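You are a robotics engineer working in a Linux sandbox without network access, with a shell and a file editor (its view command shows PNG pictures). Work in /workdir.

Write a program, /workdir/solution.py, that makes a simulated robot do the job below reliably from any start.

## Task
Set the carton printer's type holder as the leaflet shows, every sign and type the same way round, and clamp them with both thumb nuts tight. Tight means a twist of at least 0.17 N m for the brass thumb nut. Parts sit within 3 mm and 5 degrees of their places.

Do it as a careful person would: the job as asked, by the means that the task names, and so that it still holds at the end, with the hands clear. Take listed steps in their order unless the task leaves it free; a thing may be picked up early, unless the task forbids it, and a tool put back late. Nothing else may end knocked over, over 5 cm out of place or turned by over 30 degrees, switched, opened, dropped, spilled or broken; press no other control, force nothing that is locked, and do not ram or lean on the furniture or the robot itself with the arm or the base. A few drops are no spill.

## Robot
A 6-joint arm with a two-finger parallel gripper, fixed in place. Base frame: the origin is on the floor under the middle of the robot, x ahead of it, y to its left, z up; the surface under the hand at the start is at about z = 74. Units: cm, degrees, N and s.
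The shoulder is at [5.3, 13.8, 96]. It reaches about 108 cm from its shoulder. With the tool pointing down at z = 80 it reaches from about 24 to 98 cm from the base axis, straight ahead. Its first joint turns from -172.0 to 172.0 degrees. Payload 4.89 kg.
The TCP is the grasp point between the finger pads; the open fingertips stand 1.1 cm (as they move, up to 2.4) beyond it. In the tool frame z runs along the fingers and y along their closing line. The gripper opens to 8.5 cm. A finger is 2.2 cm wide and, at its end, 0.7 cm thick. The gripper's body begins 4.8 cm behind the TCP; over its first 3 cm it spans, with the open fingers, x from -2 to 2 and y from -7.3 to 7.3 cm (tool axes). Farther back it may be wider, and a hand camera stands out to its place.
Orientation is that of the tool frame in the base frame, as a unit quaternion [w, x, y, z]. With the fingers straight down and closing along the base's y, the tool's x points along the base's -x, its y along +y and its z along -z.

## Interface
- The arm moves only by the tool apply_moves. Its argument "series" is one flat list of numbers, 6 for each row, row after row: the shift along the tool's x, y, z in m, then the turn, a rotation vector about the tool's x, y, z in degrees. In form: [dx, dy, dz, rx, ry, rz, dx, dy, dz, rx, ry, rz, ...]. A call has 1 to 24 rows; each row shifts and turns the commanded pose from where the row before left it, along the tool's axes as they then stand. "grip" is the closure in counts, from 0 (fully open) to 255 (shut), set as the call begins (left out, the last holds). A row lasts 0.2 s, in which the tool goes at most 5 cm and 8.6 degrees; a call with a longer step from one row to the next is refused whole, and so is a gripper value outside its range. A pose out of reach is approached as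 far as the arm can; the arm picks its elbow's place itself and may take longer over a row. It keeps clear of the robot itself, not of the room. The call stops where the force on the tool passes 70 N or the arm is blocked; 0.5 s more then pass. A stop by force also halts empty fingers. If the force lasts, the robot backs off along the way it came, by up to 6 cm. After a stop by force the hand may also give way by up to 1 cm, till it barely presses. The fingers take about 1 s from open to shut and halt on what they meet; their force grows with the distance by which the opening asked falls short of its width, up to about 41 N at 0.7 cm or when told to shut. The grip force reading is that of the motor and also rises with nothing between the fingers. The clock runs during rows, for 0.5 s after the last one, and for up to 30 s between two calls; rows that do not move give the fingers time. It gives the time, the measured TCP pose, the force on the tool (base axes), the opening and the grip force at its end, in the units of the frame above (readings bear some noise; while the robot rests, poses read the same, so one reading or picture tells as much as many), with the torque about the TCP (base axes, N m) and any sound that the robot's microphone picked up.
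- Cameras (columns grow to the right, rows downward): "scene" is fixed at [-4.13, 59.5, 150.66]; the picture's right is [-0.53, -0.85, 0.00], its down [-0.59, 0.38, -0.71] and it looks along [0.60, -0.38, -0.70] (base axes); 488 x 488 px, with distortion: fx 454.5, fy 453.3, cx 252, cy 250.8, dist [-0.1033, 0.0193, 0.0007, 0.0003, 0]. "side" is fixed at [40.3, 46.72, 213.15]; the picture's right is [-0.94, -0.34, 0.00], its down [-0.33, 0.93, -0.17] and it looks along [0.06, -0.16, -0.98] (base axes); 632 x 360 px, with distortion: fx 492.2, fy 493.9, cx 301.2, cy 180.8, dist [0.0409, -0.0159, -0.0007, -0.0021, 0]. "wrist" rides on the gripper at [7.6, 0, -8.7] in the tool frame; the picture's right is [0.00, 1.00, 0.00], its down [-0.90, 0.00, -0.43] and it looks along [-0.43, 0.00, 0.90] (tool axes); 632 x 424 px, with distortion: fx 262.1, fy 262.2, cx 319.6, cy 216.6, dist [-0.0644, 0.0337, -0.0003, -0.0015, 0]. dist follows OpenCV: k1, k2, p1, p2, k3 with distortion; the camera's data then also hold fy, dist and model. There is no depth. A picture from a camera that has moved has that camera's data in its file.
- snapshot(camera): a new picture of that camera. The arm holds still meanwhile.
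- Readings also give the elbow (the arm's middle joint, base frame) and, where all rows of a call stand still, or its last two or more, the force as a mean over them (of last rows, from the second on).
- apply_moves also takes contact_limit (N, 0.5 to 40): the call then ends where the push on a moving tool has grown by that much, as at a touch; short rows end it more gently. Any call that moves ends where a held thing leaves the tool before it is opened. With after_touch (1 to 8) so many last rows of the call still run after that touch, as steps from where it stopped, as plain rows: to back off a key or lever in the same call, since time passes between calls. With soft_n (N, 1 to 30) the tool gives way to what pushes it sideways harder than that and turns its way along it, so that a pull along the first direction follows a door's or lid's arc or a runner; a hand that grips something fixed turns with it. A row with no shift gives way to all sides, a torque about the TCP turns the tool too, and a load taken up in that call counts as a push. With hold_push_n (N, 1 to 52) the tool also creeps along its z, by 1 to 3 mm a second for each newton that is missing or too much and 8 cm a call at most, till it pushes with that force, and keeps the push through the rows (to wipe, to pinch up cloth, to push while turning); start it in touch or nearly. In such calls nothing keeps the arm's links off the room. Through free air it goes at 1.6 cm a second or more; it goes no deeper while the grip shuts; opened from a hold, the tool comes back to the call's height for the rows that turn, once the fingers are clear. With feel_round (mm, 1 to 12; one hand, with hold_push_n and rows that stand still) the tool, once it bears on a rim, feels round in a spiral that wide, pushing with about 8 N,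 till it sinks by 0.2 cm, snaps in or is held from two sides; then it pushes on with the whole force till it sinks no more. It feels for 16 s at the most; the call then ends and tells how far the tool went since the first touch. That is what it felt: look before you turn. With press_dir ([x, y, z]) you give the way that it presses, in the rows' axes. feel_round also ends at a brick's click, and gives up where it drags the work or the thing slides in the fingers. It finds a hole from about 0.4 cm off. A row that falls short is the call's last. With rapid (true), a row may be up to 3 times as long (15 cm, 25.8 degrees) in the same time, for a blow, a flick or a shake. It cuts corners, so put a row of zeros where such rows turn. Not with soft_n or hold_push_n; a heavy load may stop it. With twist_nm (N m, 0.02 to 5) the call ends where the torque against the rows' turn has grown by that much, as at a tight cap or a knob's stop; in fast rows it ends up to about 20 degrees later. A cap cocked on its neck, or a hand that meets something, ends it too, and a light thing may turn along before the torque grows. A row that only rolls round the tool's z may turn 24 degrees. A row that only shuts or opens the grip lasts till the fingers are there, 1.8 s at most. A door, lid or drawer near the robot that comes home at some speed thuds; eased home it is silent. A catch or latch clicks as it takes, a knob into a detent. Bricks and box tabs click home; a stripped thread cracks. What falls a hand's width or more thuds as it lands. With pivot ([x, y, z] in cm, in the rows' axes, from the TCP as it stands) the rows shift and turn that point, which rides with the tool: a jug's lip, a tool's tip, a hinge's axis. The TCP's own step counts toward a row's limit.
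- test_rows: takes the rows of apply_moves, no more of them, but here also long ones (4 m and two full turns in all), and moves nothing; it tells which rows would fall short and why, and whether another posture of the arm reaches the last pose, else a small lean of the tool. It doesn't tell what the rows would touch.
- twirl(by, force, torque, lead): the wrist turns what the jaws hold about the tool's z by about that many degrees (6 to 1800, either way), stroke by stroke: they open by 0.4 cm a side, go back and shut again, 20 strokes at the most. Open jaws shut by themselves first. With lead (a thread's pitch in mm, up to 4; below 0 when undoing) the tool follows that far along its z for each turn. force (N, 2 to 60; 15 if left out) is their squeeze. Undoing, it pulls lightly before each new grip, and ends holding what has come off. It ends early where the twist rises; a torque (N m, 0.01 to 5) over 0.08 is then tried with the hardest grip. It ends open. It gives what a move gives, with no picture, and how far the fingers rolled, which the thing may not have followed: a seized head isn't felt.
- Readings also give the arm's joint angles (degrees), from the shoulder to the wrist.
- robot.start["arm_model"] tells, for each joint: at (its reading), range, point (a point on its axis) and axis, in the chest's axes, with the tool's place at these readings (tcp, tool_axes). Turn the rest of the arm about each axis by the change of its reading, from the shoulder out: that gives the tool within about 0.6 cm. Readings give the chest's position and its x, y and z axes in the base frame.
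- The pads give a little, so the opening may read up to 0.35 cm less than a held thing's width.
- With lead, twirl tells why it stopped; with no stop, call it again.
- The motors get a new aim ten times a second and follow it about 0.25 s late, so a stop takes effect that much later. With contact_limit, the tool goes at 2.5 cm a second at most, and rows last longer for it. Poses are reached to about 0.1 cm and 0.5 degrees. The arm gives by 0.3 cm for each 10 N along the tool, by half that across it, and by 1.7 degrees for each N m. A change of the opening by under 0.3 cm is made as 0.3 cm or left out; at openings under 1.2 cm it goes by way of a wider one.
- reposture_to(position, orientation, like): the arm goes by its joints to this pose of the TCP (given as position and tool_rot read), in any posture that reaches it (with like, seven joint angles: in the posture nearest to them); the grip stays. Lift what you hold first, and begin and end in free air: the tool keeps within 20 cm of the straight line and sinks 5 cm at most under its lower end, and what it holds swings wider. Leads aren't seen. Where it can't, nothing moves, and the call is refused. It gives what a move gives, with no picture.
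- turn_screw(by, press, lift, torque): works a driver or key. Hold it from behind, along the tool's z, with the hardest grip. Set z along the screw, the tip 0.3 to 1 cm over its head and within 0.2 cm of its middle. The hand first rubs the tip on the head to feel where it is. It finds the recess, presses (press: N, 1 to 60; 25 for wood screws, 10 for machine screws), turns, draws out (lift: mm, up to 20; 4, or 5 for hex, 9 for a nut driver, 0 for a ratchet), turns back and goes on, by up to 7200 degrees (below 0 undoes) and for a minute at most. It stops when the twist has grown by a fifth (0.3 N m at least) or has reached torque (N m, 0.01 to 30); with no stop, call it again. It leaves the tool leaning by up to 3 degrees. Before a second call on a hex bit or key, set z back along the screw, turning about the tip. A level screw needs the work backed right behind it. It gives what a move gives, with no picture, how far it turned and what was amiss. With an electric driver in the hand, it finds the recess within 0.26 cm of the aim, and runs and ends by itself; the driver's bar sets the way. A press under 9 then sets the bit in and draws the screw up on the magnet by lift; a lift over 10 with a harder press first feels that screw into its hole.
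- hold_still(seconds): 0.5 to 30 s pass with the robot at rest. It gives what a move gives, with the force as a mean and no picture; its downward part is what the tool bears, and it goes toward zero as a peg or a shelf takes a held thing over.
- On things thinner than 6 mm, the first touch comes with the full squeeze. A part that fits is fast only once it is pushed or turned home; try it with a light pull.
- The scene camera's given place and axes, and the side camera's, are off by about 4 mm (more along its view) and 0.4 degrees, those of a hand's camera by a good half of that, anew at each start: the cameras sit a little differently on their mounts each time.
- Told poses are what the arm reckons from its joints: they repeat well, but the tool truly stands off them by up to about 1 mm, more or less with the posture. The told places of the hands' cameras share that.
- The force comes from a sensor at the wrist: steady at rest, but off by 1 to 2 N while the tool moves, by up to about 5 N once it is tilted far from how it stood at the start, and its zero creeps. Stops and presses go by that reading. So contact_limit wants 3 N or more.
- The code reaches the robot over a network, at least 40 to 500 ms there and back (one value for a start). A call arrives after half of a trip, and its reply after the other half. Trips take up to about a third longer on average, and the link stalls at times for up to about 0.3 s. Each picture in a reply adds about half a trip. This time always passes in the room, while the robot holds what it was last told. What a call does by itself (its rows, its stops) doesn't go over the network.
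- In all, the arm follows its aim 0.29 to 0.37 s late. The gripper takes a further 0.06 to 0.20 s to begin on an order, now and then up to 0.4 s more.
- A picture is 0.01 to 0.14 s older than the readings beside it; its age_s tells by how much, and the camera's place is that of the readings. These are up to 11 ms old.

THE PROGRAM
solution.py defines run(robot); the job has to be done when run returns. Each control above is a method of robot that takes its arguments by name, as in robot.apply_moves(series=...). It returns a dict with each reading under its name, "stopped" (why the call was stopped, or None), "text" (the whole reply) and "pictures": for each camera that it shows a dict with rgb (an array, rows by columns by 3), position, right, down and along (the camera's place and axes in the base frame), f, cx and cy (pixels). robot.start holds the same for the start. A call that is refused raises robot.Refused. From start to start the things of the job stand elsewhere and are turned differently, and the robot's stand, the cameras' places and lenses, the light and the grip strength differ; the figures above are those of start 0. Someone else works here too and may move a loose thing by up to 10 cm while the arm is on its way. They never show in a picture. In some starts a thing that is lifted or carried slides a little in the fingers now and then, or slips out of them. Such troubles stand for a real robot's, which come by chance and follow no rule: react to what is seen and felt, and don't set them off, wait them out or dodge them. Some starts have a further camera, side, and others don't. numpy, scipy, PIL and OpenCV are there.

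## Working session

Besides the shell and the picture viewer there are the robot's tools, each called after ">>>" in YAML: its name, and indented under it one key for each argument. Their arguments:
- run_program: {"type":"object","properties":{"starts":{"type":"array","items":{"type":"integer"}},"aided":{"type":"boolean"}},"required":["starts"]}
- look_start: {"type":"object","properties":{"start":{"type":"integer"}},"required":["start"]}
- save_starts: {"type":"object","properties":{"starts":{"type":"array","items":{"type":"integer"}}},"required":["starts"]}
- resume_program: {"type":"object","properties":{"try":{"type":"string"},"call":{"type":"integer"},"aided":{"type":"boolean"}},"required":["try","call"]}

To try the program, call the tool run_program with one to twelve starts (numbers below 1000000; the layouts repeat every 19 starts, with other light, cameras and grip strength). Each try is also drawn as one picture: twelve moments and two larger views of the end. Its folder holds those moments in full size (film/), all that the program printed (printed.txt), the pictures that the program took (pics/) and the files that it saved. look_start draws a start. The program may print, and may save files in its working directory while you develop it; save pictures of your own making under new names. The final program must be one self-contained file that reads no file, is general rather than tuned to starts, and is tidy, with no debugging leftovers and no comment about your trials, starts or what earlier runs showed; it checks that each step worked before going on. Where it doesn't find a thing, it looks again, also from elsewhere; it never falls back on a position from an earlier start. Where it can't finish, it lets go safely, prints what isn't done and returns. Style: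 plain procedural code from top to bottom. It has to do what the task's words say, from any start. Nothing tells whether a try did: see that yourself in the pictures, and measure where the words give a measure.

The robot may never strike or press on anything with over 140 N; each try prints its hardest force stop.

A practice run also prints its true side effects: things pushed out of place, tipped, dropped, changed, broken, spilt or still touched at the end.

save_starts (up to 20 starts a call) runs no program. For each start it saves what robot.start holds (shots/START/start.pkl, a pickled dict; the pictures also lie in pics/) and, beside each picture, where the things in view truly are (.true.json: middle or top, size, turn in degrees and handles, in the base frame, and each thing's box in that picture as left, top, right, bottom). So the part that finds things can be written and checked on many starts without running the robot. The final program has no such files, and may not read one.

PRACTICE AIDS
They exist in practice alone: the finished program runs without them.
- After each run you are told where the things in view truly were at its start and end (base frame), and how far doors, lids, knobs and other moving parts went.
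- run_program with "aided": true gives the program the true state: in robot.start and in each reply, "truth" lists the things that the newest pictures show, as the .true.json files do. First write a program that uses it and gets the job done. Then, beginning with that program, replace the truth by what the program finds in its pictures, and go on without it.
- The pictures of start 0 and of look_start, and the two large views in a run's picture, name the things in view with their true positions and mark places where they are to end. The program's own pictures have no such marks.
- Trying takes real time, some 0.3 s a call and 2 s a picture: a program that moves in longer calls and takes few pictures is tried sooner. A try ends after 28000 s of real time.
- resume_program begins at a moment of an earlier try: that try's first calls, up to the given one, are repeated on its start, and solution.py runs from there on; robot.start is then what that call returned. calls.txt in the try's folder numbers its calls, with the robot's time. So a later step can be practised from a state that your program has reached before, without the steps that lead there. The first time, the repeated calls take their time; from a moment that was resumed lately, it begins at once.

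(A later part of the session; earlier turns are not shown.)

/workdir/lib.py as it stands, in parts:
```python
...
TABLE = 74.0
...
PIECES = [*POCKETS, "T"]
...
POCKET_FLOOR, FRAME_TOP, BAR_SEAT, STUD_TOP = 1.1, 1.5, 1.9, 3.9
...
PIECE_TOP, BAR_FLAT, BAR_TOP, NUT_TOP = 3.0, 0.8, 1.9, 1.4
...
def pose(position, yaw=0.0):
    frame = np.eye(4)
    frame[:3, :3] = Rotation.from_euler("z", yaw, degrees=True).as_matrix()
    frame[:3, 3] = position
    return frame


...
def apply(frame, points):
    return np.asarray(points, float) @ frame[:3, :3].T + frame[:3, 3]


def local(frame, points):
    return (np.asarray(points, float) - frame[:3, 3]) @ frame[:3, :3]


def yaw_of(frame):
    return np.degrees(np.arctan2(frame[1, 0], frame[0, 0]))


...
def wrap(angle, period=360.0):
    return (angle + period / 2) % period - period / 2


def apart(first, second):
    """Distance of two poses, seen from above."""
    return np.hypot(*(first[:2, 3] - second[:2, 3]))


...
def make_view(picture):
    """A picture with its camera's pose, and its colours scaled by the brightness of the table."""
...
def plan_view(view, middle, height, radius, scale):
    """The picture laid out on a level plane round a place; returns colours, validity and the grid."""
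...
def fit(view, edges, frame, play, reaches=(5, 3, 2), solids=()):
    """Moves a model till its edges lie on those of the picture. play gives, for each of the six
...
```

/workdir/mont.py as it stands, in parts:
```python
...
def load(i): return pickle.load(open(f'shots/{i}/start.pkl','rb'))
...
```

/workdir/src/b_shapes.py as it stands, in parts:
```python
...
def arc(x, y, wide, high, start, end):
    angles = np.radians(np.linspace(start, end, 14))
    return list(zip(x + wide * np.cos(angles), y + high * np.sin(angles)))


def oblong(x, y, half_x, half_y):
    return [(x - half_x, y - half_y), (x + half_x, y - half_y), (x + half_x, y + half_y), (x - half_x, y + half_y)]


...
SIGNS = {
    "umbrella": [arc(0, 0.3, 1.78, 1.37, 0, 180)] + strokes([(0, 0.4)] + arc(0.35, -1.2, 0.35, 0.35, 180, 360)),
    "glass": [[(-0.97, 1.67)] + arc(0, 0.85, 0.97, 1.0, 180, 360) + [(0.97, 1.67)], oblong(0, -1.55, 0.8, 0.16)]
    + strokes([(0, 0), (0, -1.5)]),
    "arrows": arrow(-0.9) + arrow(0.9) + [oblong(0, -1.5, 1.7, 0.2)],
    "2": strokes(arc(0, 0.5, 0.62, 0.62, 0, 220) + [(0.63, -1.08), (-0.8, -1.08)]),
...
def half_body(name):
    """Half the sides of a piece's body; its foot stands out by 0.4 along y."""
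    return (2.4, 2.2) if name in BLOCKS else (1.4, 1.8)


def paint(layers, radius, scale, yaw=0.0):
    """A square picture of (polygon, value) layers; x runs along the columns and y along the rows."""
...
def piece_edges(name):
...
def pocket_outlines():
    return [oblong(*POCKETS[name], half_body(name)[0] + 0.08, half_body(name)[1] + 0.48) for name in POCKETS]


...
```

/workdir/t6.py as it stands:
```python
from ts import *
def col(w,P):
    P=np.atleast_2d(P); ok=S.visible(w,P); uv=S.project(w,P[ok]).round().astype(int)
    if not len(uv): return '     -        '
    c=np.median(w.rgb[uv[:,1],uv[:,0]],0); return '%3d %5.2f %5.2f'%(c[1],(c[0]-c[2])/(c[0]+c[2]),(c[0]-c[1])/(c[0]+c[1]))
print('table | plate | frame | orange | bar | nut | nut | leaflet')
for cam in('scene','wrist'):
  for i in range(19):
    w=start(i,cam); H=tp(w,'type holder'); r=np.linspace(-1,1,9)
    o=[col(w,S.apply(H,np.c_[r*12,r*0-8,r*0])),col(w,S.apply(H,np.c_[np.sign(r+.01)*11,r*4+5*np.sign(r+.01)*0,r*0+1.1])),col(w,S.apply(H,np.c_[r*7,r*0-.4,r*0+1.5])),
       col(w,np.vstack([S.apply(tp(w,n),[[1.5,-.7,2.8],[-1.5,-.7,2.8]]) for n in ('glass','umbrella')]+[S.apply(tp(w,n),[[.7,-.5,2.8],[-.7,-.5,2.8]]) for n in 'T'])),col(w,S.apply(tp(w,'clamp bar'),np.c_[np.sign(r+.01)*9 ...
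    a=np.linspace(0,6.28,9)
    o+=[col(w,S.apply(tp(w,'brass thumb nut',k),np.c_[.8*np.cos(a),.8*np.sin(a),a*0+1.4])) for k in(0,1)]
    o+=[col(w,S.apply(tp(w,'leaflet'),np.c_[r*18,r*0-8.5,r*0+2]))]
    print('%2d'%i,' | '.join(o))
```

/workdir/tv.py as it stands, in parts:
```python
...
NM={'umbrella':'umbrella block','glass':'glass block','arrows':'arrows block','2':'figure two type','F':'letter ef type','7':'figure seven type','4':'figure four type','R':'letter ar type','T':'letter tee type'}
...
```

```bash
cd /workdir && cat > ts.py <<'E'
import pickle,json,glob,numpy as np,cv2
import lib as S
from tv import NM,save
def truth(i):
    T=[]
    for f in sorted(glob.glob(f'shots/{i}/pics/*.true.json')):
        for t in json.load(open(f))['things']:
            if not any(u['name']==t['name'] and u['centre']==t['centre'] for u in T): T.append(t)
    return T
def start(i,cam):
    s=pickle.load(open(f'shots/{i}/start.pkl','rb')); w=S.make_view(s['pictures'][cam]); w.truth=truth(i); w.read=s; return w
def tp(w,n,k=0):
    t=[t for t in w.truth if t['name']==NM.get(n,n)]
    if len(t)<=k: return S.pose([0,0,-1000])
    t=t[k]; return S.pose([*t['centre'][:2],t['foot_top_z'][0]],t['yaw'])
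E
python t6.py; python -c "
from ts import *
print([len(truth(i)) for i in range(19)])"
```

```text
table | plate | frame | orange | bar | nut | nut | leaflet
 0  70 -0.10 -0.03 |  66  0.00 -0.01 |  73 -0.42 -0.25 | 151  0.41  0.23 |  99  0.04 -0.01 |  64  0.28  0.07 |  53  0.25  0.09 | 183  0.10  0.04
 1  87 -0.14 -0.08 | 105 -0.01 -0.02 |  87 -0.38 -0.23 | 141  0.37  0.20 | 221  0.01 -0.02 |  61  0.53  0.08 |  68  0.46  0.07 | 175  0.05 -0.00
 2  68 -0.15 -0.08 |  77 -0.03 -0.03 |  77 -0.43 -0.25 |  64  0.38  0.19 | 128  0.00 -0.01 |  32  0.31  0.14 |  31  0.50  0.07 |      -        
 3  54 -0.14 -0.07 |  62 -0.02 -0.02 |  40 -0.33 -0.18 |  39  0.40  0.14 |  45 -0.11 -0.07 |  49  0.26 -0.03 |  43  0.02  0.00 | 145  0.06  0.02
 4  72 -0.17 -0.09 |  72 -0.06 -0.05 |  66 -0.39 -0.23 | 129  0.34  0.19 | 139 -0.03 -0.04 |  71 -0.13 -0.07 |  67 -0.06 -0.06 |      -        
 5  29 -0.18 -0.07 |  70 -0.05 -0.01 |  67 -0.07 -0.02 |  60 -0.09 -0.01 |  49 -0.17 -0.07 |  63 -0.13 -0.07 |  63 -0.16 -0.08 |  89  0.01  0.00
 6  65 -0.15 -0.07 |  67  0.01  0.00 |  75 -0.40 -0.23 |  91  0.33  0.20 | 126  0.02  0.00 |  50  0.01  0.00 |  62  0.24  0.04 | 161  0.05  0.02
 7 112 -0.05 -0.04 |  89 -0.02 -0.02 | 100 -0.40 -0.24 | 153  0.34  0.17 | 132 -0.02 -0.04 |  54  0.52  0.08 |  57  0.50  0.05 |      -        
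 8  59 -0.06 -0.02 |  71  0.00  0.00 |  76 -0.07 -0.03 | 112  0.29  0.19 | 101 -0.02 -0.00 |  83 -0.03  0.00 |  82 -0.10 -0.03 |      -        
 9  68 -0.14 -0.06 |  81 -0.03 -0.01 |  76 -0.30 -0.15 |  48  0.09  0.11 | 152  0.00  0.00 |  65 -0.12 -0.03 |  74  0.11  0.00 |      -        
10  82 -0.12 -0.07 | 106  0.01 -0.02 |  65 -0.28 -0.13 | 118  0.35  0.17 | 216  0.05 -0.00 |  76  0.05  0.03 |  65  0.30  0.04 |      -        
11  72 -0.14 -0.07 |  80 -0.01 -0.01 |  82 -0.44 -0.26 | 121  0.41  0.23 | 234  0.01 -0.00 |  71  0.42  0.10 |  63  0.42  0.08 |      -        
12  50 -0.12 -0.04 |  78 -0.03 -0.01 |  75 -0.40 -0.24 | 117  0.37  0.21 | 147  0.00 -0.00 |  75  0.40  0.01 |  58  0.26  0.02 | 163  0.05  0.01
13  77 -0.17 -0.08 |  89 -0.09 -0.05 |  89 -0.43 -0.24 | 114  0.31  0.18 | 147 -0.01 -0.01 |  85  0.51  0.13 |  62  0.43  0.09 |      -        
14  78 -0.20 -0.08 | 105 -0.07 -0.02 |  85 -0.33 -0.16 | 112  0.32  0.20 | 172 -0.03 -0.01 |  63  0.26  0.02 |  73  0.29  0.15 | 178  0.01  0.01
15  65 -0.14 -0.07 |  84 -0.02 -0.02 |  79 -0.43 -0.25 | 118  0.37  0.21 | 145  0.02  0.00 |  68  0.42  0.11 | 145  0.47  0.11 |      -        
16  54 -0.17 -0.09 |  62 -0.05 -0.03 |  67 -0.21 -0.10 |  57  0.04  0.06 |  70 -0.05 -0.04 |  60  0.19  0.02 |  58 -0.18 -0.08 |      -        
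17  87 -0.17 -0.09 |  69 -0.06 -0.05 |  88 -0.46 -0.28 | 145  0.36  0.20 | 100 -0.03 -0.04 |  61  0.58  0.10 |  45  0.54  0.05 |      -        
18  57 -0.16 -0.09 |  72 -0.03 -0.02 |  73 -0.19 -0.11 |  66 -0.13 -0.07 | 125 -0.01 -0.01 |  60 -0.13 -0.06 |  64 -0.14 -0.08 |      -        
 0  70 -0.10 -0.04 |  89 -0.01 -0.02 |  77 -0.38 -0.23 | 156  0.36  0.19 | 231  0.03  0.00 | 249  0.07  0.01 | 249  0.06  0.01 | 179  0.08  0.03
 1  78 -0.13 -0.06 |  91 -0.01 -0.02 |  83 -0.35 -0.20 |  95  0.18  0.13 | 254  0.00  0.00 |  68  0.61  0.12 |  66  0.57  0.11 | 160  0.06  0.01
 2  85 -0.14 -0.07 |  24 -0.01 -0.01 |  99 -0.41 -0.23 | 156  0.37  0.20 | 125 -0.01 -0.01 |  21  0.00 -0.02 |  12  0.04  0.04 | 107 -0.02 -0.03
 3  57 -0.12 -0.07 |  78  0.01 -0.01 |  71 -0.39 -0.25 | 140  0.38  0.20 | 192  0.03 -0.00 | 123  0.57  0.12 | 255  0.11  0.00 | 174  0.08  0.02
 4  64 -0.12 -0.05 |  76  0.00 -0.01 |  71 -0.17 -0.09 | 135  0.38  0.20 | 139  0.00 -0.01 |      -         |      -         | 108 -0.02 -0.04
 5  65 -0.23 -0.12 |  72 -0.13 -0.07 |  82 -0.53 -0.32 | 107  0.31  0.20 | 119 -0.08 -0.05 | 244  0.05 -0.01 |      -         | 173 -0.03 -0.03
 6  68 -0.17 -0.08 |  11  0.00  0.00 |  12 -0.05 -0.09 |  96  0.42  0.24 | 149  0.00 -0.00 |  66  0.60  0.12 |  69 -0.04 -0.04 | 150  0.04  0.01
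 7  88 -0.16 -0.09 | 100 -0.05 -0.04 | 102 -0.45 -0.28 | 186  0.26  0.12 | 190 -0.03 -0.04 | 157  0.45  0.06 | 111  0.52  0.08 | 152 -0.05 -0.06
 8  86 -0.14 -0.07 |  76  0.01  0.00 |  57 -0.44 -0.27 | 155  0.34  0.19 | 142  0.02  0.00 |      -         |  56  0.52  0.11 | 123 -0.02 -0.03
 9  83 -0.16 -0.06 |  70 -0.08 -0.03 |  90 -0.47 -0.28 | 127  0.32  0.20 | 132 -0.04 -0.02 |  74  0.00  0.01 |  79  0.51  0.09 | 131 -0.03 -0.03
10  97 -0.15 -0.09 |      -         |      -         | 173  0.34  0.17 | 184 -0.02 -0.04 |      -         |  87  0.48  0.06 | 117 -0.06 -0.07
11  79 -0.13 -0.05 |  78  0.01  0.01 |  86 -0.43 -0.25 | 133  0.39  0.23 | 168  0.01  0.00 |      -         |      -         | 120 -0.02 -0.02
12  51 -0.16 -0.09 |  73 -0.02  0.00 |  69 -0.41 -0.22 | 100  0.41  0.24 | 120 -0.01 -0.01 |  77  0.47  0.11 |  57  0.64  0.12 | 147  0.05  0.01
13  80 -0.20 -0.08 |  92 -0.08 -0.03 |  98 -0.45 -0.25 | 166  0.28  0.16 | 140 -0.07 -0.03 | 103  0.30  0.05 |  90  0.22  0.03 | 129 -0.10 -0.07
14  75 -0.18 -0.07 |  75 -0.07 -0.03 |  91 -0.47 -0.27 | 115  0.38  0.23 |  26 -0.08 -0.04 |  75  0.49  0.11 |  71  0.50  0.12 | 184  0.02  0.01
15  66 -0.16 -0.08 |  65 -0.04 -0.02 |  81 -0.46 -0.29 | 113  0.40  0.24 | 196  0.01 -0.00 |  65  0.57  0.11 | 247  0.10  0.01 |  73 -0.13 -0.06
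16  77 -0.17 -0.09 |  92 -0.04 -0.02 |  92 -0.43 -0.25 | 104  0.38  0.22 | 191 -0.04 -0.04 |      -         |  80 -0.10 -0.04 |  68 -0.14 -0.07
17  86 -0.14 -0.08 |  15 -0.07 -0.03 |  96 -0.44 -0.26 | 154  0.36  0.20 | 209 -0.02 -0.03 |      -         | 123  0.48  0.08 | 108 -0.02 -0.04
18  68 -0.15 -0.07 |  68 -0.04 -0.03 |  81 -0.46 -0.29 |  22 -0.09 -0.05 | 150 -0.01 -0.02 |  73  0.62  0.13 |  95  0.59  0.10 | 101 -0.02 -0.04
[14, 13, 13, 14, 13, 14, 13, 13, 13, 12, 13, 13, 13, 13, 13, 12, 13, 13, 13]
```

>>> save_starts:
  starts: [19,20,21,22,23,24,25,26,27,28,29,30,31,32,33,34,35,36,37]

```text
shots/19: start.pkl, pics/000_scene.true.json, pics/000_wrist.true.json, pics/000_side.true.json
shots/20: start.pkl, pics/000_scene.true.json, pics/000_wrist.true.json, pics/000_side.true.json
shots/21: start.pkl, pics/000_scene.true.json, pics/000_wrist.true.json, pics/000_side.true.json
shots/22: start.pkl, pics/000_scene.true.json, pics/000_wrist.true.json, pics/000_side.true.json
shots/23: start.pkl, pics/000_scene.true.json, pics/000_wrist.true.json, pics/000_side.true.json
shots/24: start.pkl, pics/000_scene.true.json, pics/000_wrist.true.json, pics/000_side.true.json
shots/25: start.pkl, pics/000_scene.true.json, pics/000_wrist.true.json, pics/000_side.true.json
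shots/26: start.pkl, pics/000_scene.true.json, pics/000_wrist.true.json, pics/000_side.true.json
shots/27: start.pkl, pics/000_scene.true.json, pics/000_wrist.true.json, pics/000_side.true.json
shots/28: start.pkl, pics/000_scene.true.json, pics/000_wrist.true.json, pics/000_side.true.json
shots/29: start.pkl, pics/000_scene.true.json, pics/000_wrist.true.json, pics/000_side.true.json
shots/30: start.pkl, pics/000_scene.true.json, pics/000_wrist.true.json, pics/000_side.true.json
shots/31: start.pkl, pics/000_scene.true.json, pics/000_wrist.true.json, pics/000_side.true.json
shots/32: start.pkl, pics/000_scene.true.json, pics/000_wrist.true.json, pics/000_side.true.json
shots/33: start.pkl, pics/000_scene.true.json, pics/000_wrist.true.json, pics/000_side.true.json
shots/34: start.pkl, pics/000_scene.true.json, pics/000_wrist.true.json, pics/000_side.true.json
shots/35: start.pkl, pics/000_scene.true.json, pics/000_wrist.true.json, pics/000_side.true.json
shots/36: start.pkl, pics/000_scene.true.json, pics/000_wrist.true.json, pics/000_side.true.json
shots/37: start.pkl, pics/000_scene.true.json, pics/000_wrist.true.json, pics/000_side.true.json
```

```bash
cd /workdir && python - <<'E'
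from ts import *
for i in range(38):
    w=start(i,'wrist'); H=tp(w,'type holder'); s=w.read; L=tp(w,'leaflet')
    print(i,H[:3,3],round(S.yaw_of(H)),'leaf',S.local(H,L[:3,3])[:2] if L[2,3]>0 else None,s['position'],s['tool_rot'],s['chest position'],list(s['pictures']),w.focal[0],w.rgb.shape[:2],np.round(s['arm_model']['point'][1],1))
E
```

```text
0 [58.4 29.2 74. ] -57 leaf [-10.147  24.952] [53.71, 16.11, 102.67] [0.0, -0.003, 1.0, 0.003] [-0.0, -0.02, 96.01] ['scene', 'wrist', 'side'] 262.1 (424, 632) [ 5.3 13.8  0. ]
1 [61. 25. 74.] -47 leaf [-4.213 27.447] [52.97, 31.52, 106.77] [0.001, -0.001, 1.0, 0.0] [-0.02, 0.0, 95.99] ['scene', 'wrist', 'side'] 262.1 (424, 632) [ 1.2 13.   0. ]
2 [70.  34.3 74. ] -46 leaf None [46.34, -6.74, 99.11] [0.0, -0.001, 1.0, -0.001] [-0.02, -0.01, 96.0] ['scene', 'wrist', 'side'] 262.1 (424, 632) [12.6 12.1  0. ]
3 [61.4 28.5 74. ] -55 leaf [ 7.45  26.157] [54.4, 13.53, 100.2] [0.001, 0.0, 1.0, 0.0] [-0.0, 0.01, 96.0] ['scene', 'wrist', 'side'] 262.1 (424, 632) [ 6.  13.8  0. ]
4 [62.  22.9 74. ] -42 leaf None [57.99, -15.27, 102.85] [0.001, 0.0, 1.0, 0.0] [0.0, 0.02, 96.01] ['scene', 'wrist', 'side'] 262.1 (424, 632) [13.  11.9  0. ]
5 [66.2 22.8 74. ] -53 leaf [-6.226 23.974] [50.61, 24.05, 98.84] [-0.001, 0.0, 1.0, 0.0] [0.0, 0.01, 96.0] ['scene', 'wrist', 'side'] 262.1 (424, 632) [ 2.9 13.4  0. ]
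6 [57.6 36.4 74. ] -45 leaf [-7.071 19.092] [29.04, 57.0, 99.15] [0.001, 0.0, 1.0, -0.001] [0.01, 0.01, 96.0] ['scene', 'wrist', 'side'] 262.1 (424, 632) [-5.4  7.8  0. ]
7 [63.8 40.3 74. ] -46 leaf None [55.95, 1.66, 106.86] [-0.002, -0.002, 1.0, -0.001] [0.0, -0.0, 96.0] ['scene', 'wrist', 'side'] 262.1 (424, 632) [ 9.2 13.4  0. ]
8 [65.9 36.4 74. ] -44 leaf None [54.12, -14.26, 100.16] [0.0, 0.0, 1.0, 0.0] [0.01, 0.01, 96.01] ['scene', 'wrist', 'side'] 262.1 (424, 632) [13.3 11.7  0. ]
9 [60.4 38.8 74. ] -47 leaf None [27.1, 34.0, 101.58] [-0.001, -0.001, 1.0, -0.001] [0.01, -0.0, 96.01] ['scene', 'wrist', 'side'] 262.1 (424, 632) [-2.6 10.8  0. ]
10 [53.5 30.6 74. ] -42 leaf None [56.21, -22.6, 101.02] [0.0, 0.0, 1.0, 0.0] [0.0, 0.01, 96.01] ['scene', 'wrist', 'side'] 262.1 (424, 632) [14.6 10.8  0. ]
11 [65.2 38.3 74. ] -42 leaf None [64.12, -1.94, 103.22] [0.0, 0.0, 1.0, 0.0] [0.02, -0.01, 96.01] ['scene', 'wrist', 'side'] 262.1 (424, 632) [ 9.6 13.3  0. ]
12 [60.2 38.  74. ] -48 leaf [ 5.729 24.446] [45.7, 36.7, 105.33] [0.0, 0.0, 1.0, 0.0] [0.01, 0.01, 96.0] ['scene', 'wrist', 'side'] 262.1 (424, 632) [-0.6 12.1  0. ]
13 [74.4 38.8 74. ] -42 leaf None [56.04, 0.02, 103.43] [0.0, 0.0, 1.0, 0.0] [-0.01, -0.01, 96.0] ['scene', 'wrist', 'side'] 262.1 (424, 632) [ 9.7 13.3  0. ]
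14 [63.5 31.7 74. ] -51 leaf [-9.097 24.995] [40.6, 35.96, 102.1] [0.0, 0.0, 1.0, 0.0] [0.01, -0.01, 96.01] ['scene', 'wrist', 'side'] 262.1 (424, 632) [-1.  11.9  0. ]
15 [67.8 36.4 74. ] -43 leaf None [41.58, 42.74, 105.51] [0.0, 0.0, 1.0, 0.0] [-0.01, -0.0, 95.98] ['scene', 'wrist', 'side'] 262.1 (424, 632) [-2.2 11.1  0. ]
16 [53.  24.1 74. ] -49 leaf None [57.78, -8.0, 102.02] [0.0, 0.0, 1.0, 0.0] [-0.0, 0.01, 96.0] ['scene', 'wrist', 'side'] 262.1 (424, 632) [11.5 12.6  0. ]
17 [67.8 22.3 74. ] -55 leaf None [54.25, -2.75, 97.96] [0.0, -0.001, 1.0, -0.001] [0.01, 0.01, 96.0] ['scene', 'wrist', 'side'] 262.1 (424, 632) [10.6 13.   0. ]
18 [73.1 30.5 74. ] -50 leaf None [52.94, 18.4, 97.93] [0.001, -0.001, 1.0, 0.0] [-0.01, -0.01, 95.99] ['scene', 'wrist', 'side'] 262.1 (424, 632) [ 4.6 13.7  0. ]
19 [58.4 29.2 74. ] -57 leaf [-10.147  24.952] [53.78, 35.5, 107.07] [0.001, 0.0, 1.0, 0.001] [-0.02, 0.02, 96.01] ['scene', 'wrist', 'side'] 262.1 (424, 632) [ 0.5 12.6  0. ]
20 [61. 25. 74.] -47 leaf None [26.39, 55.72, 103.52] [0.0, 0.0, 1.0, 0.0] [0.0, -0.01, 96.01] ['scene', 'wrist', 'side'] 262.1 (424, 632) [-5.6  7.5  0. ]
21 [70.  34.3 74. ] -46 leaf None [42.61, 45.3, 101.41] [0.0, 0.0, 1.0, 0.0] [0.01, 0.02, 96.0] ['scene', 'wrist', 'side'] 262.1 (424, 632) [-2.4 10.9  0. ]
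22 [61.4 28.5 74. ] -55 leaf None [49.64, -4.05, 101.08] [0.001, -0.002, 1.0, -0.001] [0.01, -0.01, 96.01] ['scene', 'wrist', 'side'] 262.1 (424, 632) [11.4 12.7  0. ]
23 [62.  22.9 74. ] -42 leaf None [54.52, 7.63, 103.78] [0.0, 0.0, 1.0, 0.0] [-0.01, -0.02, 96.0] ['scene', 'wrist', 'side'] 262.1 (424, 632) [ 7.7 13.7  0. ]
24 [66.2 22.8 74. ] -53 leaf [-6.226 23.974] [47.53, 25.24, 101.22] [0.0, 0.0, 1.0, 0.0] [0.01, 0.0, 96.0] ['scene', 'wrist', 'side'] 262.1 (424, 632) [ 2.4 13.3  0. ]
25 [57.6 36.4 74. ] -45 leaf [-7.071 19.092] [42.48, 31.63, 104.25] [-0.001, -0.001, 1.0, 0.0] [-0.0, -0.0, 96.01] ['scene', 'wrist', 'side'] 262.1 (424, 632) [ 0.2 12.5  0. ]
26 [63.8 40.3 74. ] -46 leaf None [15.12, 46.42, 107.11] [0.0, 0.0, 1.0, 0.0] [0.01, -0.01, 95.99] ['scene', 'wrist', 'side'] 262.1 (424, 632) [-6.2  6.4  0. ]
27 [65.9 36.4 74. ] -44 leaf None [57.11, 6.97, 99.66] [0.0, 0.0, 1.0, 0.0] [0.0, 0.0, 96.02] ['scene', 'wrist', 'side'] 262.1 (424, 632) [ 7.8 13.7  0. ]
28 [60.4 38.8 74. ] -47 leaf None [47.21, 22.47, 101.06] [0.0, 0.0, 1.0, 0.0] [-0.01, 0.01, 95.99] ['scene', 'wrist', 'side'] 262.1 (424, 632) [ 3.1 13.5  0. ]
29 [53.5 30.6 74. ] -43 leaf None [22.23, 37.41, 99.29] [0.0, 0.0, 1.0, 0.0] [-0.0, -0.01, 95.97] ['scene', 'wrist', 'side'] 262.1 (424, 632) [-4.2  9.4  0. ]
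30 [65.2 38.3 74. ] -42 leaf None [22.88, 58.37, 102.16] [0.0, 0.0, 1.0, 0.0] [0.0, 0.01, 96.0] ['scene', 'wrist', 'side'] 262.1 (424, 632) [-6.1  6.7  0. ]
31 [60.2 38.  74. ] -48 leaf [ 5.729 24.446] [50.9, 28.3, 97.84] [0.0, 0.0, 1.0, 0.0] [-0.0, 0.01, 96.0] ['scene', 'wrist', 'side'] 262.1 (424, 632) [ 1.8 13.2  0. ]
32 [74.4 38.8 74. ] -42 leaf None [45.04, -7.56, 101.42] [0.001, -0.001, 1.0, -0.001] [0.0, -0.01, 96.01] ['scene', 'wrist', 'side'] 262.1 (424, 632) [13.  11.9  0. ]
33 [63.5 31.7 74. ] -51 leaf None [63.78, -1.54, 106.44] [0.0, 0.0, 1.0, 0.001] [-0.0, -0.0, 96.0] ['scene', 'wrist', 'side'] 262.1 (424, 632) [ 9.6 13.3  0. ]
34 [67.8 36.4 74. ] -44 leaf None [56.6, 18.39, 98.28] [0.0, 0.0, 1.0, 0.0] [-0.0, -0.01, 95.99] ['scene', 'wrist', 'side'] 262.1 (424, 632) [ 4.7 13.7  0. ]
35 [53.  24.1 74. ] -49 leaf None [60.39, -9.89, 106.41] [0.0, 0.0, 1.0, 0.0] [-0.01, 0.01, 96.0] ['scene', 'wrist', 'side'] 262.1 (424, 632) [11.7 12.6  0. ]
36 [67.8 22.3 74. ] -55 leaf None [55.62, -6.95, 106.65] [0.0, 0.0, 1.0, 0.0] [-0.01, -0.02, 95.98] ['scene', 'wrist', 'side'] 262.1 (424, 632) [11.5 12.7  0. ]
37 [73.1 30.5 74. ] -50 leaf None [34.63, 43.41, 101.24] [0.0, -0.001, 1.0, 0.0] [-0.01, 0.01, 96.0] ['scene', 'wrist', 'side'] 262.1 (424, 632) [-3.2 10.3  0. ]
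```

```bash
cd /workdir && cat > src/d_spot.py <<'E'
# ---------------------------------------------------------------- spotting things

def warmth(colours):
    """Below zero on the blue table, far below on the holder's frame, high on rubber, wood and brass."""
    return (colours[..., 0] - colours[..., 2]) / (colours[..., 0] + colours[..., 2] + 12)


def paleness(colours):
    """High on all that is warmer or lighter than the table."""
    return warmth(colours) + 0.25 * np.log(colours[..., 0] + 12)


def orangeness(colours):
    return np.clip((colours[..., 0] - colours[..., 1]) / (colours[..., 1] + 60), 0.0, 0.3)


def shape_of(name):
    """How a thing looks from above: (polygon, value) layers, of which the first is the whole patch."""
    if name in PIECES:
        x, y = half_body(name)
        return ([(oblong(0, 0, x + 0.3, y + 0.3), 0.15), (oblong(0, 0, x - 0.1, y - 0.1), 1.0)]
                + [(polygon, 0.0) for polygon in SIGNS[name]])
    return {
        "holder": [(oblong(0, 0, 15, 8.3), 0.0), (oblong(0, 0, 13.5, 6.8), 0.4), (oblong(0, 0, 8.4, 6.4), -1.0)]
        + [(pocket, 0.4) for pocket in pocket_outlines()],
        "bar": [(oblong(0, 0, 14, 2.3), 0.0), (oblong(0, 0, 12.8, 1.35), 1.0)],
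        "nut": [(arc(0, 0, radius, radius, 0, 360), value) for radius, value in ((2.3, 0.0), (1.35, 1.0), (0.3, 0.5))],
        "leaflet": [(oblong(0, 0, 24, 2.5), 0.0), (oblong(0, 1.25, 21, 1.25), 1.0)],
    }[name]


@lru_cache(None)
def patterns(names, step, scale):
    """The named shapes at every turn: their labels, and their pixel values and masks as matrices."""
    radius = max(np.linalg.norm(shape_of(name)[0][0], axis=1).max() for name in names)
    labels = [(name, yaw) for name in names for yaw in range(0, 360, step)]
    values = np.array([paint(shape_of(name), radius, scale, yaw).ravel() for name, yaw in labels])
    masks = np.array([paint([(shape_of(name)[0][0], 1.0)], radius, scale, yaw).ravel() > 0.9 for name, yaw in labels])
    return labels, values * masks, masks.astype(np.float32)


def match(feature, valid, seeds, grid, names, step, share=0.85):
    """Correlates turned shapes with a plan view at the seed pixels. Returns (score, name, pose), best
    first and no two on one spot; share is how much of a shape has to be in view."""
    labels, values, masks = patterns(tuple(names), step, round(1 / (grid[0, 1, 0] - grid[0, 0, 0]), 2))
    side = round(np.sqrt(values.shape[1]))
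    windows, holes = (np.lib.stride_tricks.sliding_window_view(np.pad(layer.astype(np.float32), side // 2), (side, side))
                      for layer in ((feature - feature.mean()) * valid, valid))
    spots, hits = np.argwhere(seeds & valid), []
    for first in range(0, len(spots), 400):
        rows, columns = spots[first:first + 400].T
        patch, seen = (layer[rows, columns].reshape(len(rows), -1) for layer in (windows, holes))
        count = seen @ masks.T + 1e-3
        total, wanted = patch @ masks.T, seen @ values.T
        spread = (patch ** 2 @ masks.T - total ** 2 / count) * (seen @ (values ** 2).T - wanted ** 2 / count)
        scores = (patch @ values.T - total * wanted / count) / np.sqrt(np.maximum(spread, 1e-3))
        scores *= count > share * masks.sum(1)
        hits += zip(scores.max(1), scores.argmax(1), grid[rows, columns])
    found = []
    for score, index, place in sorted(hits, key=lambda hit: -hit[0]):
        if score > 0.4 and all(np.hypot(*(place - other[:3, 3])[:2]) > 2.3 for _, _, other in found):
            found.append((score, labels[index][0], pose((*place[:2], TABLE), labels[index][1])))
    return found


def stands_out(feature, near, far):
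    """By how much a spot of radius near pixels lies above its surroundings of radius far."""
    return cv2.blur(feature, (2 * near + 1,) * 2) - cv2.blur(feature, (2 * far + 1,) * 2)


def strongest(values, valid, count):
    return valid & (values >= np.sort(np.where(valid, values, -np.inf), axis=None)[-count:][0])


def spot_holder(view, middle, radius):
    colours, valid, grid = plan_view(view, middle, TABLE + FRAME_TOP, radius, 2.0)
    feature = warmth(colours)
    near_frame = strongest(-stands_out(feature, 1, 7), valid, 1500)
    return [(score, frame) for score, _, frame in match(feature, valid, near_frame, grid, ["holder"], 3, 0.5)]


def spot_leaflet(view, holder):
    """Sightings of the leaflet's lower edge, behind the holder; y points to its back."""
    colours, valid, grid = plan_view(view, apply(holder, (0, 16, 0)), TABLE, 45, 1.5)
    place = local(holder, grid)
    seeds = (np.abs(place[..., 0]) < 22) & (np.abs(place[..., 1] - 18) < 12)
    return [(score, frame) for score, _, frame in match(paleness(colours), valid, seeds, grid, ["leaflet"], 2, 0.7)
            if abs(wrap(yaw_of(frame) - yaw_of(holder))) < 50]


def spot_pieces(view, middle, radius, base=TABLE):
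    """Upright pieces that stand at about the height base, as (name, pose, share of edges that agree)."""
    colours, valid, grid = plan_view(view, middle, base + PIECE_TOP - 0.1, radius, 7.0)
    feature = orangeness(colours)
    fill = cv2.blur((feature > 0.07).astype(np.float32), (19, 19))
    found = []
    for score, name, frame in match(feature, valid, strongest(fill, valid & (fill > 0.45), 8000), grid, PIECES, 6):
        if score > 0.6:
            frame[2, 3] = base
            frame, share = fit(view, piece_edges(name), frame, (0.3, 0.3, 0.1, 0, 0, 4), (3, 2))
            found.append((name, frame, share, score))
    return found


def spot_bar(view, middle, radius):
    colours, valid, grid = plan_view(view, middle, TABLE + BAR_FLAT, radius, 2.5)
    feature = paleness(colours)
    ridge = stands_out(feature, 2, 6)
    return [(score, frame) for score, _, frame in match(feature, valid, strongest(ridge, valid, 2500), grid, ["bar"], 2, 0.7)]


def spot_nuts(view, middle, radius, base=TABLE):
    colours, valid, grid = plan_view(view, middle, base + 1.0, radius, 6.0)
    feature = paleness(colours)
    return [(score, frame) for score, _, frame in match(feature, valid, stands_out(feature, 5, 13) > 0.15, grid, ["nut"], 360)]


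E
cat src/a_head.py src/b_shapes.py src/c_vision.py src/d_spot.py > lib.py; cat > t7.py <<'E'
from ts import *
import time
for i in range(38):
    w=start(i,'scene'); H=tp(w,'type holder'); t=time.time()
    r=S.spot_holder(w,(58,20),55); s,F=r[0]
    L=S.spot_leaflet(w,F); T=tp(w,'leaflet')@S.pose([0,-9.65,0])
    print(i,round(s,2),[round(x[0],2) for x in r[1:3]],(F-H)[:2,3].round(1),S.wrap(S.yaw_of(F)-S.yaw_of(H)).round(),'| leaf',[round(x[0],2) for x in L[:3]],S.local(H,L[0][1][:3,3])[:2].round(1),S.wrap(S.yaw_of(L[0][1])-S.yaw_of(H)).round(),(S.local(T,L[0][1][:3,3])[:2].round(1),S.wrap(S.yaw_of(L[0][1])-S.yaw_of(T)).round()) if T[2,3]>0 else '',round(time.time()-t,1))
E
python t7.py 2>&1 | sed 's/np.float[0-9]*//g'
```

```text
0 0.81 [(0.46), (0.43)] [0.1 0.8] -0.0 | leaf [(0.97), (0.9), (0.88)] [-9.1 15.7] 7.0 (array([0.1, 0.3]), (1.0)) 2.2
1 0.86 [(0.49), (0.47)] [0.  0.5] -1.0 | leaf [(0.96), (0.89), (0.88)] [-3.9 18.1] 11.0 (array([-1.7,  0.4]), (-1.0)) 1.7
2 0.82 [(0.47), (0.45)] [-0.5  1.2] 1.0 | leaf [(0.93), (0.91), (0.86)] [ 6.1 12.8] 2.0  1.8
3 0.77 [(0.45), (0.42)] [-0.4  2.5] 1.0 | leaf [(0.93), (0.9), (0.88)] [ 5.4 18. ] 9.0 (array([-3.4,  2. ]), (-1.0)) 1.8
4 0.83 [(0.49), (0.47)] [0.  1.1] 0.0 | leaf [(0.96), (0.89), (0.89)] [ 2.2 19.5] -2.0  1.3
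5 0.8 [(0.45), (0.43)] [-1.2 -1.3] -1.0 | leaf [(0.95), (0.89), (0.88)] [-5.4 12.9] 9.0 (array([-0.7, -1.4]), (1.0)) 1.3
6 0.73 [] [ 0.4 -1.4] 0.0 | leaf [(0.91), (0.85), (0.82)] [-7.7  9.2] -1.0 (array([-0.1, -0.3]), (2.0)) 1.0
7 0.81 [(0.44), (0.4)] [0.7 0.2] 1.0 | leaf [(0.94), (0.9), (0.88)] [ 3.8 20.5] -10.0  1.3
8 0.77 [(0.5), (0.47)] [-1.4 -0.4] -1.0 | leaf [(0.96), (0.89), (0.86)] [-9.  11.1] -6.0  1.3
9 0.84 [(0.47), (0.44)] [-1.4  0.2] -1.0 | leaf [(0.96), (0.87), (0.86)] [-3.1 11.7] 5.0  1.4
10 0.78 [(0.49)] [0.  1.4] 0.0 | leaf [(0.91), (0.84), (0.84)] [ 3.2 14.5] 0.0  1.2
11 0.84 [(0.47), (0.46)] [-0.7  0.7] 0.0 | leaf [(0.97), (0.9), (0.88)] [ 3.7 14.9] -12.0  1.3
12 0.86 [(0.48), (0.46)] [-0.7  0. ] -0.0 | leaf [(0.97), (0.89), (0.86)] [ 4.8 14.3] -0.0 (array([-0.9, -0.5]), (-0.0)) 1.2
13 0.74 [(0.41), (0.4)] [-0.9  1.2] 0.0 | leaf [(0.94), (0.89), (0.88)] [-3.6 12.6] -2.0  1.7
14 0.88 [(0.47), (0.46)] [1.  0.3] 0.0 | leaf [(0.96), (0.9), (0.88)] [-7.6 16.6] 17.0 (array([-1. ,  1.2]), (0.0)) 1.1
15 0.84 [(0.48), (0.46)] [-0.3  0.1] 1.0 | leaf [(0.96), (0.9), (0.88)] [-7.7 15.6] -11.0  1.3
16 0.82 [(0.46), (0.44)] [-1.5 -0.1] 1.0 | leaf [(0.95), (0.9), (0.88)] [ 4.7 18.5] 7.0  1.4
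17 0.75 [(0.4)] [0.2 0.2] 1.0 | leaf [(0.95), (0.91), (0.85)] [-5.6 13.4] 9.0  1.6
18 0.8 [(0.47), (0.44)] [-0.1 -2. ] -1.0 | leaf [(0.97), (0.87), (0.86)] [-1.5 13.9] 6.0  0.8
19 0.8 [(0.48), (0.44)] [ 0.1 -1.2] -0.0 | leaf [(0.97), (0.9), (0.88)] [-9.3 14.2] 7.0 (array([-0.3, -1.1]), (1.0)) 0.9
20 0.83 [(0.46), (0.44)] [-0.5 -0.5] -1.0 | leaf [(0.95), (0.87), (0.85)] [-2.6 17.1] 11.0  1.5
21 0.81 [(0.44), (0.44)] [ 0.  -0.3] 1.0 | leaf [(0.94), (0.89), (0.84)] [ 7.5 12.2] 2.0  1.5
22 0.79 [(0.47), (0.45)] [-0.4 -0.5] 1.0 | leaf [(0.95), (0.91), (0.88)] [ 9.3 16.1] 9.0  1.4
23 0.83 [(0.49), (0.45)] [-1.   0.1] 0.0 | leaf [(0.96), (0.9), (0.87)] [ 0.7 17.7] -2.0  1.6
24 0.78 [(0.44), (0.43)] [-0.2  0.7] -1.0 | leaf [(0.93), (0.89), (0.89)] [-6.9 15.3] 7.0 (array([-1.9,  1.2]), (-1.0)) 1.5
25 0.74 [] [-0.6  0.1] 0.0 | leaf [(0.91), (0.84), (0.8)] [-6.6  9.5] -3.0 (array([0.9, 0.1]), (-0.0)) 1.8
26 0.84 [(0.52), (0.48)] [-0.3  0.7] 1.0 | leaf [(0.95), (0.91), (0.87)] [-0.6 20.5] -10.0  1.7
27 0.69 [(0.41)] [-0.9 -0.4] -1.0 | leaf [(0.96), (0.88), (0.87)] [-8.2 11.9] -6.0  2.1
28 0.86 [(0.47), (0.41)] [ 0.1 -0.8] -1.0 | leaf [(0.96), (0.88), (0.86)] [-1.3 12.1] 5.0  1.9
29 0.81 [(0.49), (0.41)] [-0.5 -0.1] 1.0 | leaf [(0.89), (0.84), (0.82)] [ 4.5 13. ] 3.0  1.8
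30 0.77 [(0.43), (0.43)] [1.3 0.7] 0.0 | leaf [(0.95), (0.9), (0.88)] [ 3.3 17.2] -12.0  0.8
31 0.79 [(0.43), (0.43)] [0.3 1.5] -0.0 | leaf [(0.95), (0.89), (0.85)] [ 3.8 16.5] -0.0 (array([-1.9,  1.7]), (-0.0)) 1.1
32 0.73 [] [-0.9 -0.3] 0.0 | leaf [(0.95), (0.88), (0.87)] [ 0.3 11.4] -2.0  1.6
33 0.82 [(0.46), (0.45)] [-0.5  0.3] 0.0 | leaf [(0.97), (0.9), (0.89)] [-5.8 15.7] 17.0  1.6
34 0.8 [(0.44), (0.42)] [ 0.2 -1.4] -1.0 | leaf [(0.95), (0.89), (0.89)] [-7.6 14.8] -10.0  1.7
35 0.81 [(0.45), (0.42)] [-1.5  0.4] 1.0 | leaf [(0.96), (0.89), (0.87)] [ 4.8 19.4] 7.0  1.4
36 0.73 [(0.41), (0.4)] [ 1.7 -0.3] 1.0 | leaf [(0.94), (0.89), (0.87)] [-3.8 14. ] 9.0  1.0
37 0.84 [(0.47), (0.46)] [-1.1 -0.5] -1.0 | leaf [(0.96), (0.91), (0.87)] [-3.8 14.5] 6.0  1.3
```

```bash
cd /workdir && cat > t8.py <<'E'
from ts import *
import time,sys
def judge(w,F,names):
    best=min(((S.apart(F,tp(w,n,k)),n,k) for n in names for k in (0,1) if tp(w,n,k)[2,3]>0),default=(99,'-',0))
    return best[0],best[1],S.wrap(S.yaw_of(F)-S.yaw_of(tp(w,best[1],best[2])))
for i in range(int(sys.argv[1]),int(sys.argv[2])):
    w=start(i,'wrist'); H=tp(w,'type holder'); t=time.time(); mid=S.apply(H,(0,-5,0))
    o=[]
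    for n,F,q,s in S.spot_pieces(w,mid,45):
        d,tn,dy=judge(w,F,S.PIECES); ok=d<1.2 and tn==n and abs(dy)<6
        o.append('%s%s %.2f/%.2f'%('' if ok else '!!(%s %.1f %d)'%(tn,d,dy),n[:2],s,q))
    t1=time.time()
    o.append('| bar')
    for s,F in S.spot_bar(w,mid,40)[:3]:
        d,tn,dy=judge(w,F,['clamp bar']); o.append('%.2f(%.1f %d)'%(s,d,S.wrap(dy,180)))
    o.append('| nut'); t2=time.time()
    for s,F in S.spot_nuts(w,mid,45)[:4]:
        d,tn,dy=judge(w,F,['brass thumb nut']); o.append('%.2f(%.1f)'%(s,d))
    print(i,' '.join(o),'%.1f %.1f %.1f'%(t1-t,t2-t1,time.time()-t2))
E
python t8.py 0 20
```

```text
0 !!(2 0.3 -179)7 0.67/0.78 !!(T 0.3 0)7 0.63/0.83 !!(F 0.2 0)7 0.61/0.86 | bar 0.95(0.2 -1) 0.87(2.4 1) 0.86(5.5 1) | nut 0.95(0.1) 0.92(0.2) 0.65(30.6) 0.65(7.5) 6.2 1.1 0.3
1 gl 0.76/0.99 F 0.68/0.87 !!(R 0.5 2)7 0.64/0.86 !!(7 11.2 81)T 0.63/0.87 !!(2 0.2 3)7 0.63/0.91 7 0.63/0.98 | bar 0.93(0.2 -1) 0.77(2.7 1) 0.75(3.0 -1) | nut 0.93(0.2) 0.91(0.2) 0.87(21.7) 0.65(25.6) 4.1 1.0 0.4
2 !!(2 0.1 0)7 0.67/0.81 7 0.64/0.99 !!(T 0.2 0)7 0.64/0.88 | bar 0.90(1.1 0) 0.85(6.5 0) 0.84(3.9 0) | nut 0.70(14.8) 0.65(24.3) 0.65(27.6) 0.59(10.9) 3.1 0.6 0.4
3 !!(T 0.4 0)7 0.64/0.86 F 0.63/0.94 !!(4 0.4 -179)7 0.62/0.78 !!(7 0.7 -179)T 0.61/0.72 | bar 0.97(0.3 -1) 0.83(2.8 -1) 0.79(2.3 -1) | nut 0.94(0.3) 0.94(0.4) 0.71(50.1) 0.69(50.2) 5.2 1.3 0.4
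4 !!(T 0.5 0)7 0.68/0.86 !!(R 0.8 179)7 0.68/0.67 !!(4 1.2 -178)T 0.66/0.75 !!(7 1.0 179)7 0.63/0.79 | bar 0.94(0.8 1) 0.82(3.0 1) 0.66(5.8 1) | nut 0.71(28.6) 0.66(24.3) 0.61(28.2) 0.61(17.4) 3.8 0.8 0.3
5 gl 0.91/0.99 um 0.83/0.96 ar 0.81/1.00 F 0.74/0.93 !!(4 1.0 179)T 0.68/0.66 !!(umbrella 32.7 113)T 0.68/0.55 !!(2 1.1 -178)T 0.66/0.81 T 0.66/0.99 !!(R 1.1 1)T 0.63/0.70 7 0.63/0.91 | bar 0.85(0.3 -1) 0.78(2.8 -1) 0.68(5.6 -1) | nut 0.94(0.2) 0.72(50.5) 0.66(31.8) 0.65(9.0) 5.0 0.8 0.5
6 F 0.80/1.00 um 0.78/1.00 gl 0.75/1.00 ar 0.64/1.00 !!(2 6.4 -161)T 0.60/0.79 | bar 0.91(0.8 -1) 0.81(3.1 -1) 0.77(2.3 -1) | nut 0.94(0.2) 0.87(0.8) 0.75(37.2) 0.69(34.1) 2.9 0.5 0.3
7 7 0.63/0.94 | bar 0.94(0.3 0) 0.78(3.0 0) 0.67(2.7 0) | nut 0.94(0.3) 0.92(0.2) 0.71(49.5) 0.66(39.3) 4.1 0.8 0.3
8 !!(F 0.5 0)T 0.69/0.77 !!(T 0.7 0)7 0.67/0.86 !!(R 0.6 -1)T 0.67/0.71 | bar 0.73(33.7 88) 0.63(33.9 8) 0.62(36.5 8) | nut 0.89(0.8) 0.67(26.6) 0.65(13.4) 0.58(28.8) 2.4 0.8 0.2
9 um 0.67/0.99 ar 0.65/1.00 !!(F 0.3 -179)7 0.65/0.70 gl 0.64/0.94 !!(R 0.3 0)7 0.63/0.86 | bar 0.94(0.3 -1) 0.80(2.4 -1) 0.79(2.7 1) | nut 0.93(0.3) 0.68(30.9) 0.66(31.8) 0.65(23.4) 2.6 0.8 0.4
10 T 0.75/1.00 !!(7 0.4 0)T 0.70/0.79 !!(R 0.4 178)7 0.67/0.78 !!(2 0.6 0)7 0.60/0.91 | bar 0.62(33.5 -78) 0.54(42.6 -62) 0.54(42.2 -86) | nut 0.91(0.1) 0.57(14.5) 0.57(5.5) 0.56(25.3) 2.4 1.1 0.3
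11 !!(T 0.2 0)7 0.65/0.86 !!(2 0.3 -179)7 0.60/0.72 | bar 0.69(46.8 56) 0.68(48.8 54) 0.68(42.6 56) | nut 0.70(44.8) 0.63(31.5) 0.63(40.9) 0.62(18.0) 5.5 1.1 0.4
12 gl 0.84/1.00 F 0.76/1.00 um 0.73/0.92 !!(R 0.7 1)T 0.65/0.71 !!(4 9.1 36)T 0.64/0.91 7 0.62/0.98 !!(4 0.7 -179)F 0.62/0.75 | bar 0.93(0.6 0) 0.81(3.0 0) 0.76(2.2 0) | nut 0.94(0.3) 0.94(0.4) 0.68(45.9) 0.66(40.3) 6.3 0.9 0.4
13 !!(R 0.5 0)T 0.64/0.72 !!(T 0.5 -1)7 0.62/0.84 | bar 0.91(0.5 0) 0.79(3.2 0) 0.66(6.0 0) | nut 0.93(0.4) 0.92(0.4) 0.67(21.1) 0.65(21.1) 3.2 0.6 0.2
14 ar 0.83/1.00 F 0.79/0.87 gl 0.74/1.00 7 0.69/1.00 um 0.66/1.00 !!(2 0.7 179)7 0.63/0.84 !!(R 0.7 -2)T 0.63/0.71 !!(4 0.6 -179)7 0.62/0.79 !!(2 7.3 171)T 0.61/0.89 | bar 0.71(3.4 -1) 0.70(1.0 -1) 0.68(5.9 -1) | nut 0.95(0.4) 0.93(0.4) 0.73(48.1) 0.69(38.7) 3.5 0.7 0.5
15 ar 0.72/1.00 gl 0.68/1.00 !!(F 0.3 -179)7 0.66/0.70 !!(4 0.8 0)7 0.64/0.73 !!(4 7.5 156)7 0.62/0.89 um 0.61/0.95 | bar 0.95(0.4 -1) 0.80(2.1 1) 0.71(47.6 -70) | nut 0.95(0.4) 0.94(0.4) 0.71(41.9) 0.66(45.0) 3.4 1.3 0.7
16 T 0.79/1.00 !!(R 0.8 0)F 0.69/0.94 !!(7 1.0 0)T 0.64/0.84 !!(4 21.2 -100)T 0.63/0.62 !!(4 28.6 80)4 0.62/0.58 !!(4 26.4 79)T 0.61/0.59 | bar 0.96(0.6 -1) 0.91(2.9 -1) 0.79(2.4 -1) | nut 0.91(1.0) 0.73(19.6) 0.67(15.8) 0.67(23.6) 4.3 0.8 0.2
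17 !!(R 0.4 0)7 0.68/0.84 !!(T 0.4 0)7 0.67/0.87 !!(2 0.4 -179)T 0.65/0.77 !!(4 0.4 0)T 0.63/0.73 7 0.61/1.00 | bar 0.96(0.5 0) 0.81(2.6 0) 0.77(3.0 0) | nut 0.97(0.4) 0.66(40.9) 0.64(18.2) 0.63(21.4) 2.4 0.8 0.2
18 !!(F 0.2 -179)4 0.70/0.68 ar 0.69/1.00 4 0.67/0.95 !!(2 0.3 179)T 0.65/0.79 !!(R 0.4 -179)7 0.62/0.78 | bar 0.95(0.3 0) 0.80(2.8 0) 0.78(2.6 0) | nut 0.96(0.1) 0.95(0.3) 0.64(10.2) 0.64(17.6) 3.6 0.8 0.4
19 um 0.85/1.00 F 0.78/0.95 !!(2 0.2 -179)7 0.73/0.80 !!(2 10.5 33)T 0.67/1.00 !!(4 0.2 0)T 0.66/0.79 !!(R 0.2 179)T 0.63/0.73 | bar 0.93(0.2 1) 0.81(4.4 1) 0.79(6.9 1) | nut 0.97(0.2) 0.95(0.1) 0.88(56.5) 0.68(47.1) 4.1 0.6 0.3
```

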